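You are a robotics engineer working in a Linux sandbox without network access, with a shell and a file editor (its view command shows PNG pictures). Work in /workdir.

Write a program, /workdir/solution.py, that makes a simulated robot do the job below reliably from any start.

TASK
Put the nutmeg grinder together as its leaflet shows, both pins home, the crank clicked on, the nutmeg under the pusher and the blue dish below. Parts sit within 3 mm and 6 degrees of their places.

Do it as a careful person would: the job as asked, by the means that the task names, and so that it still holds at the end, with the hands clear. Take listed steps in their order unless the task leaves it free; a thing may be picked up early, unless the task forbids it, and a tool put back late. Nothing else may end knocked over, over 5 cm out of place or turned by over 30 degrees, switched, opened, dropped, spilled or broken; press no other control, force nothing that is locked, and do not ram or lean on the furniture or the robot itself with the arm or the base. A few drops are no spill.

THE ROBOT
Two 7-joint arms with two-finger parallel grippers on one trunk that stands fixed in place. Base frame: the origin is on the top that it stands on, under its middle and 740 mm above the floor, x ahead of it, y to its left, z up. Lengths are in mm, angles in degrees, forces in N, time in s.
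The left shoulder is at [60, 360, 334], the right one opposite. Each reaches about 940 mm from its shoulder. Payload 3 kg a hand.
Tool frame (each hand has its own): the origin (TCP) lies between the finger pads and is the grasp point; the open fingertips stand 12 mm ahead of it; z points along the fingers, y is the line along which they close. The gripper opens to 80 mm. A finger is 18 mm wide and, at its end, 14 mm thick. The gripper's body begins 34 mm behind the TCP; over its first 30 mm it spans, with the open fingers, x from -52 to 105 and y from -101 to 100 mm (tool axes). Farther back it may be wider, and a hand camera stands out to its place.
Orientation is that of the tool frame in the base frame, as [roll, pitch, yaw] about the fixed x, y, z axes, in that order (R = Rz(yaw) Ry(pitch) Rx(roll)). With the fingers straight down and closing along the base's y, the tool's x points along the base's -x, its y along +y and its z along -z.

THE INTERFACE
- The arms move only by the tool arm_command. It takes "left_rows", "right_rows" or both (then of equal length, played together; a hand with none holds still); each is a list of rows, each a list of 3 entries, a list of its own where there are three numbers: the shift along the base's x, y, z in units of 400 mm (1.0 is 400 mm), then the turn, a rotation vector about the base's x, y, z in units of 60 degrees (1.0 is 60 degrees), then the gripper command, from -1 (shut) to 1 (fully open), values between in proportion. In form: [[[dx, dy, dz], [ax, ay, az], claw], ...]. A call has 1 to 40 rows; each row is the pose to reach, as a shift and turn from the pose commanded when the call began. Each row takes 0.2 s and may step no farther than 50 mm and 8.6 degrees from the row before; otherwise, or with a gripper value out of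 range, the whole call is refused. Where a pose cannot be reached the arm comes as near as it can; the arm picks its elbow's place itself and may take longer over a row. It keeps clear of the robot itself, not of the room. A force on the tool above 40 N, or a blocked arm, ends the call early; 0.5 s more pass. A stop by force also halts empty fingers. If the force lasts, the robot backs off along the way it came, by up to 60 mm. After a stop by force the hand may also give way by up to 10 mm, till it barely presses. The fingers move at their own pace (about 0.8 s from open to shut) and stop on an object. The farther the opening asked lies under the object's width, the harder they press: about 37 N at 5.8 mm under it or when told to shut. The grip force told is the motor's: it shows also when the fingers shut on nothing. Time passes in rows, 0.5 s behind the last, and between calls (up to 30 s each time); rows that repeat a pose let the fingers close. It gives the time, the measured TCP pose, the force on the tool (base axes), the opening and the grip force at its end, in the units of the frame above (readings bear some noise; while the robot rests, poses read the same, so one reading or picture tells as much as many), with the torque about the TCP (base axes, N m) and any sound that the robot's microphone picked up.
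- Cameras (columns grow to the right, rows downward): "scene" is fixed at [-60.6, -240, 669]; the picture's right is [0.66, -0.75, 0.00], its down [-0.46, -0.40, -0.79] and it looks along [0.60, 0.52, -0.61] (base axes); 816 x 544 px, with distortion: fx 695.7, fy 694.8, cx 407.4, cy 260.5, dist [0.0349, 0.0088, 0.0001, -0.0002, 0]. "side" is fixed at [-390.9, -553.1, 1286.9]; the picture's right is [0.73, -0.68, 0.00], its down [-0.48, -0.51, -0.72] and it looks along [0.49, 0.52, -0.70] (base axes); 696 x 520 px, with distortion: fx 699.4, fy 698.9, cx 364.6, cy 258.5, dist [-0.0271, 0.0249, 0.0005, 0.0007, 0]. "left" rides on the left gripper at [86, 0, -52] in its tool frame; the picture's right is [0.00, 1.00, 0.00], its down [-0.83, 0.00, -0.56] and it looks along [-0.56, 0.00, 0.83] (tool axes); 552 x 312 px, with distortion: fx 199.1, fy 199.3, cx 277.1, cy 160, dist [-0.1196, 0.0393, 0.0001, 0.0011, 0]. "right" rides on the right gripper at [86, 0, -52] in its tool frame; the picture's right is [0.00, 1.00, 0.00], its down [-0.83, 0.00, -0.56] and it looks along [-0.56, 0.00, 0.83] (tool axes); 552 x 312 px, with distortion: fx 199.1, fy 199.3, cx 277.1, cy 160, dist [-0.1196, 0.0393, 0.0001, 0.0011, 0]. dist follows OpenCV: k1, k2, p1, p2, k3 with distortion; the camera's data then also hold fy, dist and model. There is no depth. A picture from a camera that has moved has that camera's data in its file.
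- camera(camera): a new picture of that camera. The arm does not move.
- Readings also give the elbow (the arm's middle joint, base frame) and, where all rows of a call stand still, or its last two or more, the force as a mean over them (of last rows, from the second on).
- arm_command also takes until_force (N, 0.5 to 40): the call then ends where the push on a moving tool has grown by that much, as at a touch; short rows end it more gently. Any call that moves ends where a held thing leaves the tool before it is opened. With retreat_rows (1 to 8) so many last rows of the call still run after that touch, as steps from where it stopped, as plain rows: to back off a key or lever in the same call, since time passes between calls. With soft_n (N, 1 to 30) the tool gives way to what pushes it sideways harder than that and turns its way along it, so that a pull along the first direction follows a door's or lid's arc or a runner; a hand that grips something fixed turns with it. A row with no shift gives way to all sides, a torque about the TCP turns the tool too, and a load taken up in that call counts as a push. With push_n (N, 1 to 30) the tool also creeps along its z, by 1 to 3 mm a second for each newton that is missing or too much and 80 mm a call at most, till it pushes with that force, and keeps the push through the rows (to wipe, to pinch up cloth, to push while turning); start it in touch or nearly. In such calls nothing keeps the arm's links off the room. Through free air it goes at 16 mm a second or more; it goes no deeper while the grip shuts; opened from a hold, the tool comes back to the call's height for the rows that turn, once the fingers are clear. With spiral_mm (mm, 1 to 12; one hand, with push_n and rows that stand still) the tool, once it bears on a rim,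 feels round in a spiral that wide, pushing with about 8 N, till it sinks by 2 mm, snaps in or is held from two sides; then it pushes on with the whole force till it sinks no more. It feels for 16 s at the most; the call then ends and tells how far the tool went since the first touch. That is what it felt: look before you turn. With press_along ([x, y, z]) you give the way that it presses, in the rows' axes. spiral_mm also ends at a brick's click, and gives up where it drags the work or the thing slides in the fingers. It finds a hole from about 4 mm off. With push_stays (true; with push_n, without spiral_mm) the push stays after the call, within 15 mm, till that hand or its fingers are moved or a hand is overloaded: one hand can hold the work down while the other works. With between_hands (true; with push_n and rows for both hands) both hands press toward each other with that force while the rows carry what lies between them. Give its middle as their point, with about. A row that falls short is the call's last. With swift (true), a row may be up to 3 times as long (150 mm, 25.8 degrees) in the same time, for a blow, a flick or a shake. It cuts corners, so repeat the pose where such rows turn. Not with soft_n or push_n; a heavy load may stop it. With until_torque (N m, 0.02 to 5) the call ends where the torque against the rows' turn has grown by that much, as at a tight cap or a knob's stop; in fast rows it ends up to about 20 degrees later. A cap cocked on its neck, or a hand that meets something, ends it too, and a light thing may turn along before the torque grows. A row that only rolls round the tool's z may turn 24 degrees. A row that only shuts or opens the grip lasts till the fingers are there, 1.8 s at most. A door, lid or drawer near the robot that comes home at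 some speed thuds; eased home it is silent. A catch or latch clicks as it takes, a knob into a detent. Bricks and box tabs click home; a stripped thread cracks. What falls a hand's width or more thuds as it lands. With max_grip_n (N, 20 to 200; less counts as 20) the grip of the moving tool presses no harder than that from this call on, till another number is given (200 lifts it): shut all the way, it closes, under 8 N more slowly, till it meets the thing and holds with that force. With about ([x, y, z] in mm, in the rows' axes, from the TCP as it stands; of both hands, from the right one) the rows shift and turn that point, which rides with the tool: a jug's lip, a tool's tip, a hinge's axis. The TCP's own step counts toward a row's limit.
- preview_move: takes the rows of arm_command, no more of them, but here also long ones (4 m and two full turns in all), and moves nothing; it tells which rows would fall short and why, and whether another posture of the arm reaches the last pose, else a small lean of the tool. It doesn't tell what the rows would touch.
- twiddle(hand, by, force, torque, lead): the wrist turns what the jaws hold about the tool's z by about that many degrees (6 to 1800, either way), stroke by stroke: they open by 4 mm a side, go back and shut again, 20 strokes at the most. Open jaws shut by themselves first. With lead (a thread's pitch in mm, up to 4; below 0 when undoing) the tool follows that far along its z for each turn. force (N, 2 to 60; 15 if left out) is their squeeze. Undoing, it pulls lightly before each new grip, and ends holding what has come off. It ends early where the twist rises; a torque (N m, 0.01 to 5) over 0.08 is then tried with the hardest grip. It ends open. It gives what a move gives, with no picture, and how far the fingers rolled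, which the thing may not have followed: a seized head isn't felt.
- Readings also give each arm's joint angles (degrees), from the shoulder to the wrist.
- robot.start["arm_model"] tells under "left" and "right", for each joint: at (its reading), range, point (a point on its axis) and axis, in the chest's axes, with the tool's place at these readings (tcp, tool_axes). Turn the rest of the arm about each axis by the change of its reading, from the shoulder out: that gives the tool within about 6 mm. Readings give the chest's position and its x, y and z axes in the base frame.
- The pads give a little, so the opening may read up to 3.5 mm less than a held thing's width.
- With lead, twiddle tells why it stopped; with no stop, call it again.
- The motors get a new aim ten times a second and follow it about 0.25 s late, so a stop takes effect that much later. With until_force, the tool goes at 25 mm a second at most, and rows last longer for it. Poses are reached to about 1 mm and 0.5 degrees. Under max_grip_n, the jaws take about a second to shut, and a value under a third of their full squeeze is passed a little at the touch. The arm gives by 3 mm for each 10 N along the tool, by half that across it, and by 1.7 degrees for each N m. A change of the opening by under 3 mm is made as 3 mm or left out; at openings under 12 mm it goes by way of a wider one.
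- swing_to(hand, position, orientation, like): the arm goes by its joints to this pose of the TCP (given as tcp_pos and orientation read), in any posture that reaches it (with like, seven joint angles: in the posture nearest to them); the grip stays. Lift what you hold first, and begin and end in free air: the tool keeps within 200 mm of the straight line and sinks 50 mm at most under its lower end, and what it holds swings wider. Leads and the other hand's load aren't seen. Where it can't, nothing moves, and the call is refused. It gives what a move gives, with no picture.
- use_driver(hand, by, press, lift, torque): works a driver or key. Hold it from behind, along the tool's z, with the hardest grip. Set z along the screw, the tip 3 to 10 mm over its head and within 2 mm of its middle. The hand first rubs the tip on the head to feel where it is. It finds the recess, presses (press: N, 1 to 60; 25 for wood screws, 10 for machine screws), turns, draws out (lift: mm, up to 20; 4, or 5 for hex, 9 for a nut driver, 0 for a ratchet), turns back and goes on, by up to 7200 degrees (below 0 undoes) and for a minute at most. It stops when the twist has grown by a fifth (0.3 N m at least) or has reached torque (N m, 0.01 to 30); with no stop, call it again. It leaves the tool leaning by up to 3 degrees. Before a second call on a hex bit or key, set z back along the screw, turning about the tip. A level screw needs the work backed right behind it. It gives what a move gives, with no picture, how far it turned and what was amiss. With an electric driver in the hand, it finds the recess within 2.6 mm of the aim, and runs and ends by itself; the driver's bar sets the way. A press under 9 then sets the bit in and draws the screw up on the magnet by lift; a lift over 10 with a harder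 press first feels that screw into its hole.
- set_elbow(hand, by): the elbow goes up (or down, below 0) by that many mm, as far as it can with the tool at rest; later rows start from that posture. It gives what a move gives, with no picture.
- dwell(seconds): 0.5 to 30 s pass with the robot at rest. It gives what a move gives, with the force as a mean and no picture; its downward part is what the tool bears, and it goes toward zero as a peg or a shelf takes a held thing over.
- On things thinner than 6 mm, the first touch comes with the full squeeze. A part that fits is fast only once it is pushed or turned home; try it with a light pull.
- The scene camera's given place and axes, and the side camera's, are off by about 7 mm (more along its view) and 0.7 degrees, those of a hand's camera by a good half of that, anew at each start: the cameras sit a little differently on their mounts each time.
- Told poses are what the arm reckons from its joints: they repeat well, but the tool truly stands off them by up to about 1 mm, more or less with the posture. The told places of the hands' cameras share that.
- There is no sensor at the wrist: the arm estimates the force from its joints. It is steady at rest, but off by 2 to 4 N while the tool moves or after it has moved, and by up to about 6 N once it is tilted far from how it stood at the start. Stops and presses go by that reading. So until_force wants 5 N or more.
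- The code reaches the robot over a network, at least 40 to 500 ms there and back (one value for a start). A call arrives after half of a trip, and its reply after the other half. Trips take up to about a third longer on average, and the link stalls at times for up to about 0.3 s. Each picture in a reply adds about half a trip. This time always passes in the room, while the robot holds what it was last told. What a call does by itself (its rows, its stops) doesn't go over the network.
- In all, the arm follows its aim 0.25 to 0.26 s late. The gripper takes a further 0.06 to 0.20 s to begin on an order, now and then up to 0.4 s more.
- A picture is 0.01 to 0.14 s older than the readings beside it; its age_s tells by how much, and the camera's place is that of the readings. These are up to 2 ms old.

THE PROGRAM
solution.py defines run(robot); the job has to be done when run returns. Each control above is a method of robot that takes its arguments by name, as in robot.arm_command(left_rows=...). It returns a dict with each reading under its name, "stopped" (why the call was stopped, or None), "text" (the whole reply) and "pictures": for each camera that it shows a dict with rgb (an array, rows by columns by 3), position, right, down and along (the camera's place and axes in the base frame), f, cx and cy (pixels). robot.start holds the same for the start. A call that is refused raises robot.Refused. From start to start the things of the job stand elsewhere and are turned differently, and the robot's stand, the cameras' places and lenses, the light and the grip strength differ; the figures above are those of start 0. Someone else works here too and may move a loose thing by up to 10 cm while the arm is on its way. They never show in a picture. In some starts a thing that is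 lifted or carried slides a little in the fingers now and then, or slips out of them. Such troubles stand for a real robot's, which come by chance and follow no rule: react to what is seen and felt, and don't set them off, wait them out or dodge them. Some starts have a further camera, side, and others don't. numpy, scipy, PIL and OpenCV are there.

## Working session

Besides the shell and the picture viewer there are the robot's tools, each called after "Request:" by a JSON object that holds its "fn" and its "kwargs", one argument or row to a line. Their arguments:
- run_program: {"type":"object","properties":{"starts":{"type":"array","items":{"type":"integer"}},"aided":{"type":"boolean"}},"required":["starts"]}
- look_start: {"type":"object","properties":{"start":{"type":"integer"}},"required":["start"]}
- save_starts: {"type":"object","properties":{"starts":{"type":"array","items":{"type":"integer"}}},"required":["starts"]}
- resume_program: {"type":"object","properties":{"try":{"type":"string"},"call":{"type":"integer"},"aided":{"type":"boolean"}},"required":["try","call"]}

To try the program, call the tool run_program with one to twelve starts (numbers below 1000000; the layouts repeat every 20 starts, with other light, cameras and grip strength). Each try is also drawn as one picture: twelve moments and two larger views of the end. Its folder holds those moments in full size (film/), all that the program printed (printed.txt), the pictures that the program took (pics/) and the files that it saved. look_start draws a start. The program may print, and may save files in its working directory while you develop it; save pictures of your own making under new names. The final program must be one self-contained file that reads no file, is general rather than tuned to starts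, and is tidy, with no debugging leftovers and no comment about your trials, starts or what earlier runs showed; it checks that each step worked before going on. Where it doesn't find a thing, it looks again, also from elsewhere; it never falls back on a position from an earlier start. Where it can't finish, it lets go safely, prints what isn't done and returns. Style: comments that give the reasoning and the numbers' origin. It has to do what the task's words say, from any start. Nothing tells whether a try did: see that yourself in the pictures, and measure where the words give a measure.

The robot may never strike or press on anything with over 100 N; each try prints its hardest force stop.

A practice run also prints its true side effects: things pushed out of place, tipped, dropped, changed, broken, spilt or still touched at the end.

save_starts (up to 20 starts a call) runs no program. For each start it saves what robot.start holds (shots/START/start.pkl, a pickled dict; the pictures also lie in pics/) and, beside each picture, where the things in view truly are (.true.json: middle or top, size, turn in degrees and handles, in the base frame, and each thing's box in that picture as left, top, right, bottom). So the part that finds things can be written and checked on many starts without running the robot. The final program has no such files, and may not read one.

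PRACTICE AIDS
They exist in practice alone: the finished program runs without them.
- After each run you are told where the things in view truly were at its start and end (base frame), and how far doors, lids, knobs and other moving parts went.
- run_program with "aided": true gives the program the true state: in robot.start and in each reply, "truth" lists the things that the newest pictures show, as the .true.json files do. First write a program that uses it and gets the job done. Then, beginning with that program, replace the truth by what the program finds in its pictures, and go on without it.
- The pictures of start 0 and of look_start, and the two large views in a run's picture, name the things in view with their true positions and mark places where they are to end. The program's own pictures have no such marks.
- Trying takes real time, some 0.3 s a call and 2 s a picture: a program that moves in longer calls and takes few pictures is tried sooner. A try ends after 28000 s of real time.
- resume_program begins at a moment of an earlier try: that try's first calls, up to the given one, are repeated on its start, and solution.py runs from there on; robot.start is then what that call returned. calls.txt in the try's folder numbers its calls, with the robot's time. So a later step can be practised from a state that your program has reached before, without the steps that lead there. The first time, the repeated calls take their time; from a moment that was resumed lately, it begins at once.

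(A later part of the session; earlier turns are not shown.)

```bash
cd /workdir; cat src/g_arm.py
```

```text
# ---------------------------------------------------------------------------
# Moving an arm
# ---------------------------------------------------------------------------


class Trouble(Exception):
    """A step did not work; the text says what was seen or felt."""


JOINT_ROOM = 2.0        # degrees that every planned pose keeps from the joints' ends


class Arm:
    def __init__(self, job, hand, parking):
        self.job, self.robot, self.hand = job, job.robot, hand
        self.chain = Chain(self.robot.start, hand)
        self.mount = Mount(4.0, 0.5)        # the hand cameras' errors as the robot's description gives them
        self.opening = 80.0                 # what the fingers were last told
        self.load, self.grip = None, None   # the part in the hand, and its pose in the tool frame
        self.taken, self.held_width = None, 0.0     # that pose and the opening when it was gripped
        self.parking, self.parked = parking, self.chain.solve(parking)[0][0]
        self.other = None
        self.barred = []                    # poses that looked reachable, but are not

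    def read(self, what):
        return np.array(self.job.reply[self.hand + "_" + what], float)

    @property
    def T(self):
        return pose(self.read("tcp_pos"), Rotation.from_euler("xyz", self.read("orientation"), degrees=True).as_matrix())

    @property
    def width(self):
        return float(self.read("width"))

    def force(self):
        key = "mean force" if self.hand + "_mean force" in self.job.reply else "ft_force"
        return self.read(key)

    def as_rows(self, poses):
        """Rows through poses. They count from the pose as it reads, so a steady sag drops out."""
        now = self.T
        return {self.hand + "_rows": [[((T[:3, 3] - now[:3, 3]) / 400).tolist(), (untwist(T @ inv(now))[3:] / 60).tolist(),
                                       self.opening / 40 - 1] for T in poses]}

    def rows(self, poses, opening=None, **options):
        self.opening = self.opening if opening is None else float(np.clip(opening, 0, 80))
        return self.job.call("arm_command", **self.as_rows(poses), **options)

    def step(self, shift):
        """Rows for a small shift. Under load they must count from the pose as commanded, not as it reads."""
        return {self.hand + "_rows": [[(np.asarray(shift) / 400).tolist(), [0, 0, 0], self.opening / 40 - 1]] * 3}

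    def check_load(self):
        if self.load and (self.width < self.held_width - 6 or "left the tool" in str(self.job.reply["stopped"])):
            name, self.load = self.load, None
            self.job.places[name] = self.T @ self.grip
            self.job.lost.add(name)
            raise Trouble(f"the {name} slipped out of the fingers")

    def load_balls(self):
        return load_balls(self.load, self.grip) if self.load else None

    def follow(self, poses, opening=None):
        """Runs through poses in free air, and makes sure that it got there."""
        while poses:
            now = self.T
            # The arm shares a turn of the hand out among its joints, so its elbow is seen to every 70 degrees.
            n = next((k for k, T in enumerate(poses[:38]) if k and gap(now, T)[1] > 70), min(len(poses), 38))
            piece, poses = poses[:n], poses[n:]
            reply = self.rows(line(now, piece[0], 45, 8) + piece[1:], opening)
            self.check_load()
            if reply["stopped"] or gap(self.T, piece[-1])[0] > 8:
                self.barred.append((poses or piece)[-1])
                raise Trouble(f"the {self.hand} arm did not get where it was sent ({reply['stopped'] or 'out of reach'})")
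            self.tidy_elbow()

    def move(self, T, step=20.0, opening=None):
        self.follow(line(self.T, T, step), opening)

    def settle(self, T):
        """Takes out what a move left of its error."""
        for _ in range(2):
            mm, degrees = gap(self.T, T)
            if mm > 0.25 or degrees > 0.15:
                self.rows(line(self.T, T, 5) + [T])

    def fingers(self, opening, **options):
        self.rows([self.T] * 2, opening, **options)
        for _ in range(4):
            before = self.width
            self.rows([self.T])
            if abs(self.width - before) < 0.3:
                break

    def push(self, way, length, force, step=1.5):
        """Goes up to `length` along `way` till the push has grown by `force`; tells whether it touched."""
        now = self.T
        reply = self.rows(line(now, shifted(now, way * length), max(step, length / 38)), until_force=force)
        self.check_load()
        return bool(reply["stopped"])

    def tidy_elbow(self):
        """The arm lets its elbow drift aside; the plans, and the room to the wall, count on it on top."""
        q, room = self.chain.solve(self.T)
        if room[0] > 0 and np.linalg.norm(self.chain.frames(q[0])[0][:3, 3] - self.read("elbow")) > 35:
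            dbg("   elbow", self.hand, (self.read("joint angles") - q[0]).round(), self.job.reply["time"])
            self.job.call("set_elbow", hand=self.hand, by=100)
            dbg("   elbow", self.hand, (self.read("joint angles") - q[0]).round(), self.job.reply["time"])

    def reaches(self, T):
        """Asks the robot, which keeps a wider berth of itself in places, whether a pose can be had."""
        self.other.park()
        first, last = self.chain.solve([self.T, T])[0]
        way = list(self.chain.frames(np.linspace(first, last, 8)[1:-1])[3]) + [T]
        if "no clear posture" in self.job.call("preview_move", **self.as_rows(way))["text"]:
            self.barred.append(T)
            dbg("  barred", self.hand, fmt(T))
            return False
        return True

    def look(self):
        reply = self.job.call("camera", camera=self.hand)
        dbg_look(self, reply)
        return View(reply["pictures"][self.hand], self.mount, self.T, self.width)

    def links(self, q):
        elbow, fore, wrist, _ = self.chain.frames(q)
        return np.concatenate([placed(elbow, ELBOW), placed(fore, FOREARM), placed(wrist, WRIST_LINK)], -2)

    def pedestals(self):
        """Both arms' fixed feet and the camera mast between them, as they measure in the pictures, with the
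        berth that the robot keeps of them."""
        feet = [(pose(arm.chain.shoulder * [1, 1, 0] + [0, 0, z]), np.array([r, r, h]), True)
                for arm, radius in ((self, 78), (self.other, 87)) for r, z, h in ((90, 30, 30), (radius, 200, 200))]
        between = (self.chain.shoulder + self.other.chain.shoulder) / 2
        return feet + [(pose(between), np.array([60, 60, 600]), True)]

    def as_solids(self, q=None):
        """This arm as something that the other may hit."""
        q = self.read("joint angles") if q is None else q
        tool = self.chain.frames(q)[3]
        balls = [(pose(b[:3]), np.full(3, b[3]), True) for b in self.links(q)]
        return balls + [(pose(self.chain.shoulder), np.array([70, 70, 70]), True),
                        (tool @ TR(0, 0, -80), np.array([32, 104, 46]), False),
                        (tool @ TR(70, 0, -65), np.array([38, 22, 32]), False),
                        (tool @ TR(0, 0, -11), np.array([11, 60, 23]), False),
                        (tool @ TR(0, 0, -140), np.array([75, 75, 30]), True)]

    def hand_clearance(self, tool, width, solids, extra=None, far=40.0, fingers=1.0):
        """Air (mm, beyond the margins) between the hand at each pose and the solids. That at the fingers
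        counts `fingers` times."""
        hand = HAND if extra is None else np.vstack([HAND, extra])
        return np.minimum(distance(placed(tool, hand), solids + self.pedestals(), far),
                          fingers * distance(placed(tool, finger_balls(width)), solids, far / fingers))

    def clearance(self, q, width, solids, extra=None, far=40.0, fingers=1.0):
        """The same for the whole arm in each posture."""
        return np.minimum(self.hand_clearance(self.chain.frames(q)[3], width, solids, extra, far, fingers),
                          distance(self.links(q), solids, far))

    def can_be_at(self, T, load=True):
        """Whether the arm reaches a pose, and touches nothing there (with its load, if that counts)."""
        q, room = self.chain.solve(T)
        solids = solids_of(self.job.places, but=[self.load]) + self.other.as_solids()
        return room[0] > 0 and self.clearance(q, self.width, solids, self.load_balls() if load else None)[0] > -3

    def travel(self, T, opening=None):
        """Goes to a pose by a way that keeps clear of all that is known, straight in the joints if it can."""
        solids = solids_of(self.job.places, but=[self.load]) + self.other.as_solids()
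        width = self.width if self.load or opening is None else max(self.width, opening)
        load = self.load_balls()
        (first, last), room = self.chain.solve([self.T, T])
        if room[0] < -10:
            first = self.read("joint angles")
        ends = self.clearance(np.array([first, last]), width, solids, load)

        def postures(way):
            return np.vstack([np.linspace(a, b, int(np.abs(b - a).max() / 2.5) + 2)[1:] for a, b in zip(way, way[1:])])

        def is_clear(q, air):
            # Near its ends, a way needs no more air than they have themselves.
            P = self.chain.frames(np.vstack([first, q]))[3][:, :3, 3]
            wanted = np.minimum.reduce([np.full(len(q), air),
                                        ends[0] - 1 + air / 100 * np.linalg.norm(P[1:] - P[0], axis=1),
                                        ends[1] - 1 + air / 100 * np.linalg.norm(P[1:] - P[-1], axis=1)])
            return all((self.clearance(q[k::4], width, solids, load, air + 1) >= wanted[k::4]).all()
                       for k in (2, 0, 1, 3) if len(q) > k)

        for air, tries in ((15, 30), (8, 120), (3, 300)) if room[1] > 0 and ends[1] > -3 else ():
            for q in map(postures, self.ways(first, last, tries)):
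                if is_clear(q, air):
                    dbg("   way", self.hand, air, len(q)) if air < 15 else None
                    poses = list(self.chain.frames(q)[3][:-1]) + [T]
                    return self.follow(thinned(self.T, poses, 25 if self.load else 40), opening)
        self.barred.append(T)
        raise Trouble(f"the {self.hand} arm finds no clear way")

    def park(self):
        if gap(self.T, self.parking)[0] > 20:
            self.travel(self.parking)

    def ways(self, first, last, tries):
        """Ways in the joints: the straight one, then over the top, then by random postures; short ones first."""
        def exits(q):
            T = self.chain.frames(q)[3]
            poses = [shifted(T @ TR(0, 0, -back), UP * up) for up in (50, 110, 180) for back in (0, 50)]
            found, room = self.chain.solve(poses)
            return [[]] + [[p] for p, r in zip(found, room) if r > JOINT_ROOM and np.abs(p - q).max() < 60]

        yield from sorted(([first] + a + b + [last] for a in exits(first) for b in exits(last)),
                          key=lambda way: np.abs(np.diff(way, axis=0)[:, :6]).max(1).sum() + len(way))
        dice = np.random.default_rng(tries)
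        for k in range(tries):
            # Leaning the upper arm back and opening the elbow lifts the hand and hardly tilts it.
            spread, lift = np.array([1, 1, 0, 1, 1, 1, 2]) * (4 + 25 * k / tries), np.array([0, -12, 0, 0, 0, 12, 0])
            vias = [first + (last - first) * t + dice.normal(size=7) * spread + lift for t in np.sort(dice.random(1 + k % 2))]
            yield [first, *np.clip(vias, self.chain.limits[:, 0] + JOINT_ROOM, self.chain.limits[:, 1] - JOINT_ROOM), last]


def thinned(start, poses, step):
    """As few of the poses as keep each row within `step` mm and 7 degrees."""
    kept = [start]
    for before, T in zip([start] + poses, poses):
        mm, degrees = gap(kept[-1], T)
        if (mm > step or degrees > 7) and before is not kept[-1]:
            kept += line(kept[-1], before, step, 7)
    return kept[1:] + line(kept[-1], poses[-1], step, 7)
```

```bash
cd /workdir; cat src/h_plan.py
```

```text
# ---------------------------------------------------------------------------
# Planning: which hand takes a part how, and where the base has to stand for that
# ---------------------------------------------------------------------------

# The leaflet's steps 2 to 11: the part, what takes it, its pose on that, the way in, how deep it goes in,
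# and how far short of home the hand may let go of it. The pins come from the base's label side (-y).
Seat = namedtuple("Seat", "taker pose way depth shorts")
SEATS = {
    "column": Seat("base", TR(SOCKET_X, 0, 16), -UP, 23, (0,)),
    "pin1": Seat("base", TR(SOCKET_X, -22, 29) @ RX(-90), EYE4[1, :3], 49, (0, 8, 16)),
    "housing": Seat("column", TR(0, 0, 56.5), -UP, 23.5, (0,)),
    "pin2": Seat("housing", TR(0, -22, 10.5) @ RX(-90), EYE4[1, :3], 49, (0, 8, 16)),
    "drum": Seat("housing", TR(41, 0, AXLE_Z) @ RZ(180) @ RY(90), -EYE4[0, :3], 72, (19, 24)),
    "crank": Seat("housing", TR(-51.8, 0, AXLE_Z) @ RZ(90) @ RX(90), EYE4[0, :3], 17, (0,)),
    "chute": Seat("housing", TR(0, 0, 81), -UP, 12, (0,)),
    "nutmeg": Seat("chute", TR(0, 0, -7.5), -UP, 50, (48,)),
    "pusher": Seat("chute", TR(0, 0, 14.5), -UP, 27.5, (0, 10)),
    "dish": Seat("base", TR(RECESS_X, 0, 12), -UP, 4, (0,)),
}
HANGING = TR(-51.8, 0, AXLE_Z) @ RY(90)     # the crank on the housing once it is let go


def lean(heading, tilt):
    """The tool pointing down, turned about the upright, its fingers tilted toward its camera's side."""
    return RZ(heading) @ RY(tilt) @ DOWN


def grasps(frame, headings, width, best, ahead=0.0, most=65):
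    """Tool poses round a point of a part, which lies `ahead` of the TCP; the width there; what each costs."""
    return [(frame @ lean(heading, tilt) @ TR(0, 0, -ahead), width, abs(tilt - best) / 15)
            for heading in headings for tilt in range(-most, most + 1, 5)]


# The points are high enough for the fingertips (12 to 15 mm under the TCP) to clear what is below.
SQUARE, ROUND = range(0, 360, 90), range(0, 360, 30)
GRASPS = {
    # Closing along the base, the pads bear its weight's lever; across it, it would swing between them.
    "base": grasps(TR(SOCKET_X, 0, 32), (90, 270), 43.7, 0, most=20),
    "column": grasps(TR(0, 0, 70), SQUARE, 30, 10),
    "pin": grasps(RX(90) @ TR(0, -17.5, 8), (270,), 18, 35) + grasps(RX(90) @ TR(0, -17.5, 8), (90,), 18, -60),
    "housing": grasps(TR(0, 0, 86), (0, 180), 45.2, 10) + grasps(TR(-2, 0, 79), (90, 270), 54, 10),
    "drum": grasps(RY(-90) @ TR(17, 0, 1), (180,), 45.4, 35) + grasps(RY(-90) @ TR(17, 0, 1), (0,), 45.4, -20),
    "crank": (grasps(RX(-90) @ TR(55.5, 14, 0), (90, 270), 27.6, 15, 3.5, 40)
              + grasps(RX(90) @ TR(55.5, -14, 0), (90, 270), 27.6, 15, 3.5, 40)),
    "chute": grasps(TR(0, 0, 32), SQUARE, 36, 5),
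    "nutmeg": grasps(TR(0, 0, 11), ROUND, 22, 0, 6, 30),
    "pusher": grasps(TR(0, 0, 50), ROUND, 23, 5, 4, 50),
    "dish": grasps(TR(0, 0, 23.4), ROUND, 56, -20, 7, 40),
}
# Turns that leave a part as it was.
ALIKE = {
    "column": [RZ(a) @ end for a in (0, 180) for end in (EYE4, TR(0, 0, 80) @ RX(180))],
    "chute": [RZ(a) @ end for a in SQUARE for end in (EYE4, TR(0, 0, 41.7) @ RX(180))],
    "pin": [RZ(a) for a in SQUARE], "pusher": [RZ(a) for a in SQUARE],
    "drum": [RZ(a) for a in ROUND], "nutmeg": [RZ(a) for a in ROUND], "dish": [RZ(a) for a in ROUND],
}

GOOD = 8.0                  # mm of air, or degrees of joint room, beyond which more is no use
GAPE, SLACKEN = 20.0, 10.0  # how much wider than a part the fingers stand to take it, and to let it go
BACK, LIFT = 40.0, 20.0     # mm of straight way before a grasp, and of straight lift after it

# Where a part is to be let go, the way in, the length of that way, and what this choice costs.
Goal = namedtuple("Goal", "pose way length cost seat short")
# `lying` is the part's pose as the grasp counts it.
Plan = namedtuple("Plan", "name worth margin arm grasp width lying goal")


def kind(name):
    return name.rstrip("12")


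def goals_for(name, places):
    seat = SEATS[name]
    way = places[seat.taker][:3, :3] @ seat.way
    # The crank goes on with its arm level, to either side.
    poses = [seat.pose, seat.pose @ RZ(180)] if name == "crank" else [seat.pose]
    return [Goal(shifted(places[seat.taker] @ S, -way * short), way, seat.depth - short,
                 (short - seat.shorts[0]) / 4, S, short) for S in poses for short in seat.shorts]


def goal_on_table(T):
    return Goal(T, -UP, 0.0, 0.0, None, 0)


def entry(goal):
    """The shift from a goal to where the free move ends and the way in begins."""
    return -goal.way * (goal.length + 12) + UP * 5 * (goal.way[2] < -0.5)


def margins(arm, stages, width, solids):
    """For each of many choices, the least margin over a move. Each stage is a stack of poses, and is joined
    to the first by a straight line."""
    least = np.where(stages[0][:, 2, 2] < -0.2, GOOD, -99.0)       # no hand gets under a part on a table
    for T in arm.barred:
        for poses in stages:
            alike = np.einsum("nij,ij->n", poses[:, :3, :3], T[:3, :3]) > 1 + 2 * np.cos(np.radians(7))
            least[alike & (np.linalg.norm(poses[:, :3, 3] - T[:3, 3], axis=1) < 15)] = -99
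    postures = np.zeros((len(stages), len(least), 7))
    for q, poses in zip(postures, stages):
        k = np.nonzero(least > 0)[0]
        q[k], room = arm.chain.solve(poses[k])
        # On a straight line, the arm cannot change over to another posture.
        steady = np.abs(q[k] - postures[0, k]).max(1, initial=0) < 40
        least[k] = np.minimum(least[k], np.where(steady, room - JOINT_ROOM, -99))
    # Fingers have to come close to things, so a millimetre there counts as four.
    for q in postures:
        k = np.nonzero(least > 0)[0]
        least[k] = np.minimum(least[k], arm.clearance(q[k], width, solids, far=GOOD, fingers=4))
    for poses in stages[1:] if len(least) else ():
        for part in np.linspace(0, 1, int(gap(stages[0][0], poses[0])[0] / 12) + 2)[1:-1]:
            k = np.nonzero(least > 0)[0]
            tool = stages[0][k] + part * (poses[k] - stages[0][k])
            least[k] = np.minimum(least[k], arm.hand_clearance(tool, width, solids, far=GOOD, fingers=4))
    return least


def plan_move(arm, name, places, goals, enough=np.inf):
    """The best way for one hand to bring a part to one of the goals, or None. Cheap grasps are tried first."""
    hands = placed(np.array([grasp[0] for grasp in GRASPS[kind(name)]]), HAND)
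    fits = distance(hands, SHAPES[name].solids, table=False) > 0
    table = sorted((grasp for grasp, ok in zip(GRASPS[kind(name)], fits) if ok), key=lambda grasp: grasp[2])
    alike = places[name] @ np.array(ALIKE.get(kind(name), [EYE4]))
    solids, best, known = solids_of(places, but=[name]) + arm.other.as_solids(arm.other.parked), None, {}
    for first in range(0, len(table), 24):
        G, widths, costs = (np.array(column) for column in zip(*table[first:first + 24]))
        if best and (best.worth >= GOOD - costs[0] or best.margin >= enough):
            break
        for width in set(widths):
            for goal in goals:
                k = np.nonzero((widths == width) & (GOOD - costs - goal.cost > (best.worth if best else -99)))[0]
                T = goal.pose @ G[k]
                put = margins(arm, [T, pose(entry(goal)) @ T, T @ TR(0, 0, -BACK)], width + SLACKEN, solids)
                k, put = k[put > 0], put[put > 0]
                if not len(k):
                    continue
                T = (alike[:, None] @ G[k]).reshape(-1, 4, 4)
                # Symmetry brings the same tool pose up again and again, so each is rated once.
                keys = [S.round(2).tobytes() for S in T + 1000]
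                new = list({key: i for i, key in enumerate(keys) if key not in known}.values())
                if new:
                    N = T[new]
                    rated = margins(arm, [N, N @ TR(0, 0, -BACK), TR(0, 0, LIFT) @ N], min(width + GAPE, 80), solids)
                    known.update(zip([keys[i] for i in new], rated))
                margin = np.minimum(np.reshape([known[key] for key in keys], (len(alike), -1)), put)
                # A part is best taken with the fingers closing level, and not far from upright.
                aslant = (10 * np.abs(T[:, 2, 1]) + (1 + T[:, 2, 2])).reshape(margin.shape)
                worth = np.where(margin > 0, margin - costs[k] - goal.cost - aslant, -99)
                i, j = np.unravel_index(worth.argmax(), worth.shape)
                if worth[i, j] > (best.worth if best else -99):
                    best = Plan(name, worth[i, j], margin[i, j], arm, G[k[j]], width, alike[i], goal)
    return best


def push_frame(name, places):
    """The point where a pin or the drum is pushed home, with x along the push and z up."""
    seat = SEATS[name]
    heading = np.degrees(np.arctan2(seat.way[1], seat.way[0]))
    return places[seat.taker] @ pose(seat.pose[:3, 3]) @ RZ(heading) @ (TR(0, 0, 0) if name == "drum" else TR(-22, 0, 2))


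def plan_push(arm, name, places, short, other):
    """Margin, tool pose at home and opening for pushing with the fingertips' leading edge, the other arm
    being in the posture `other`. A pin is pushed with shut fingers; on the drum's rim (radius 20 to 25 mm)
    they stand 30 mm apart, and the hand may roll about the drum."""
    frame, opening = push_frame(name, places), 30 if name == "drum" else 0
    choices = [(frame @ RX(roll) @ lean(heading, side * tilt) @ TR(-9 * side, 0, -12), abs(roll) / 60 + abs(tilt - 40) / 20)
               for roll in (range(-90, 91, 15) if name == "drum" else (0,))
               for heading, side in ((180, 1), (0, -1)) for tilt in range(15, 76, 5)]
    T, costs = (np.array(column) for column in zip(*choices))
    solids = solids_of(places, but=[name]) + arm.other.as_solids(other)
    way = frame[:3, 0]
    margin = margins(arm, [T, pose(-way * (short + 25)) @ T], opening, solids)
    k = np.where(margin > 0, margin - costs, margin - 99).argmax()
    return margin[k], T[k], opening


def plan_backstop(plan, places):
    """How the other hand holds the drum in while the crank is pressed on."""
    q = plan.arm.chain.solve(plan.goal.pose @ plan.grasp)[0][0]
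    return plan_push(plan.arm.other, "drum", places, 0, q)


def built_up_to(name, places):
    """The places as they will be when it is this part's turn."""
    places = dict(places)
    for earlier, seat in list(SEATS.items())[:list(SEATS).index(name)]:
        places[earlier] = places[seat.taker] @ (HANGING if earlier == "crank" else seat.pose)
    return places


def plan_step(arms, name, places, enough=np.inf):
    """The best plan for one of the leaflet's steps, or None. The first arm, which stands in front of the
    work, is preferred."""
    best = None
    for arm, cost in zip(arms, (0, 3)):
        if best and (best.worth >= GOOD - cost or best.margin >= enough):
            break
        plan = plan_move(arm, name, places, goals_for(name, places), enough)
        if plan and name == "crank":
            lost = max(plan.margin - plan_backstop(plan, places)[0], 0)
            plan = plan._replace(worth=plan.worth - lost, margin=plan.margin - lost) if lost < plan.margin else None
        if plan and (not best or plan.worth - cost > best.worth):
            best = plan._replace(worth=plan.worth - cost)
    return best


def free_spots(name, places, yaws, step):
    """Poses at which a part has 10 mm of air all round, and is surely on the table: within the outline of
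    the things that stand on it. The nearest come first."""
    feet = np.vstack([apply(T, SHAPES[n].tri.reshape(-1, 3)) for n, T in places.items()])
    table = cv2.convexHull(feet[feet[:, 2] < 12, :2].astype(np.float32))
    lying = LYING[name][-1 if kind(name) == "pin" else 0][0]
    x, y = np.round(places[name][:2, 3])
    spots = [TR(x + i, y + j, 0) for i in range(-20 * step, 20 * step, step) for j in range(-20 * step, 20 * step, step)
             if cv2.pointPolygonTest(table, (x + i, y + j), True) > (50 if name == "base" else 15)]
    poses = np.array([T @ RZ(yaw) @ lying for T in spots for yaw in yaws]).reshape(-1, 4, 4)
    clear = distance(placed(poses, load_balls(name, EYE4)), solids_of(places, but=[name]), 11, table=False) > 10
    return sorted(poses[clear], key=lambda T: gap(T, places[name])[0])


UNDOABLE = 20.0


def lack(arms, names, places, floor=np.inf):
    """What these steps lack of a fair margin, summed up. The sum ends once it has passed `floor`."""
    total = 0.0
    for name in names:
        plan = plan_step(arms, name, built_up_to(name, places), enough=3)
        total += max((1 if name == "dish" else 3) - plan.margin, 0) if plan else UNDOABLE
        if total >= floor:
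            break
    return total


def plan_shift(arms, name, spots, steps, places, floor, tries):
    """The move of a part to one of the spots after which the steps lack least, and less than `floor`."""
    best = None
    for T in spots:
        if floor <= 0 or not tries:
            break
        plan = next(filter(None, (plan_move(arm, name, places, [goal_on_table(T)], enough=2) for arm in arms)), None)
        if plan:
            tries -= 1
            after = lack(arms, steps, {**places, name: T}, floor) + max(2 - plan.margin, 0)
            if after < floor:
                best, floor = plan, after - 1
    return best


def can_take(arm, name, places):
    return plan_move(arm, name, places, [goal_on_table(places[name])], enough=0) is not None


def plan_base(arms, places):
    """The move of the base that gives the hands room, or None if it may stay. Drum and crank come from
    its two ends and the pins from its front, so the leaflet is best behind it."""
    front = yaw_of(places["leaflet"])
    spots = sorted(free_spots("base", places, front + np.array([0, -15, 15, -30, 30]), 20),
                   key=lambda T: gap(T, places["base"])[0] + abs(wrap(yaw_of(T) - front)))
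    # A part that can't be taken as it stands says nothing about the base; it is seen to afterwards.
    steps = [name for name in ("crank", "dish", "pin2", "pin1", "drum", "housing", "column", "chute", "pusher", "nutmeg")
             if any(can_take(arm, name, built_up_to(name, {**places, "base": TR(0, 0, -900)})) for arm in arms)]
    return plan_shift(arms, "base", spots, steps, places, lack(arms, steps, places) - 2, 60)


def plan_help(arms, step, places, loose):
    """For a step that can't be done as things stand: a move of its part, or of a loose part that is in the
    way, after which it can."""
    for name in [step] + [n for n in loose if n != step and kind(n) not in ("pin", "drum")]:
        without = {**places, name: TR(0, 0, -900)}
        able = [arm for arm in arms if can_take(arm, name, places)]
        if able and (name == step or lack(arms, [step], without) < UNDOABLE):
            period = LYING[name][0][1]
            spots = free_spots(name, places, range(0, period, 45), 35)
            # The left hand is most at ease some 450 mm from its shoulder, and the tower needs 150 mm round it.
            tower = apply(places["base"], [SOCKET_X, 0, 0])
            spots.sort(key=lambda T: abs(np.hypot(*(T[:2, 3] - arms[0].chain.shoulder[:2])) - 450) / 3
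                       + max(150 - np.hypot(*(T[:2, 3] - tower[:2])), 0))
            steps = [step] + [n for n in loose if n != step and (n == name or lack(arms, [n], places) < UNDOABLE)]
            plan = plan_shift(arms, name, spots[:200], steps, places, UNDOABLE, 40)
            if plan:
                return plan
    return None


# The hand camera in the tool frame, as the robot's description gives it.
CAMERA = TR(86, 0, -52) @ RY(-34) @ RZ(90)


def plan_view(arm, places, point, heading, slope, reach):
    """A tool pose from which the camera sees a point, from about `reach` mm away, looking along `heading`
    and `slope` degrees downward; or None. The point lies above the picture's middle, clear of the fingers."""
    choices = [(pose(point) @ RZ(heading + turned) @ RY(90 + min(slope + steeper, 90)) @ RZ(roll - 90)
                @ TR(0, 0, -reach - farther) @ RX(-10) @ inv(CAMERA),
                abs(turned) / 12 + steeper / 8 + farther / 25 + abs(roll) / 200)
               for turned in (0, -20, 20, -45, 45) for steeper in (0, 12, 25) for farther in (0, 40, 90)
               for roll in range(-180, 180, 45)]
    T, costs = (np.array(column) for column in zip(*choices))
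    q, room = arm.chain.solve(T)
    k = np.nonzero(room > JOINT_ROOM + 3)[0]
    solids = solids_of(places, but=[arm.load]) + arm.other.as_solids()
    air = arm.clearance(q[k], 80, solids, arm.load_balls(), 25)
    k, air = k[air > 10], air[air > 10]
    return T[k[(air / 5 - costs[k]).argmax()]] if len(k) else None
```

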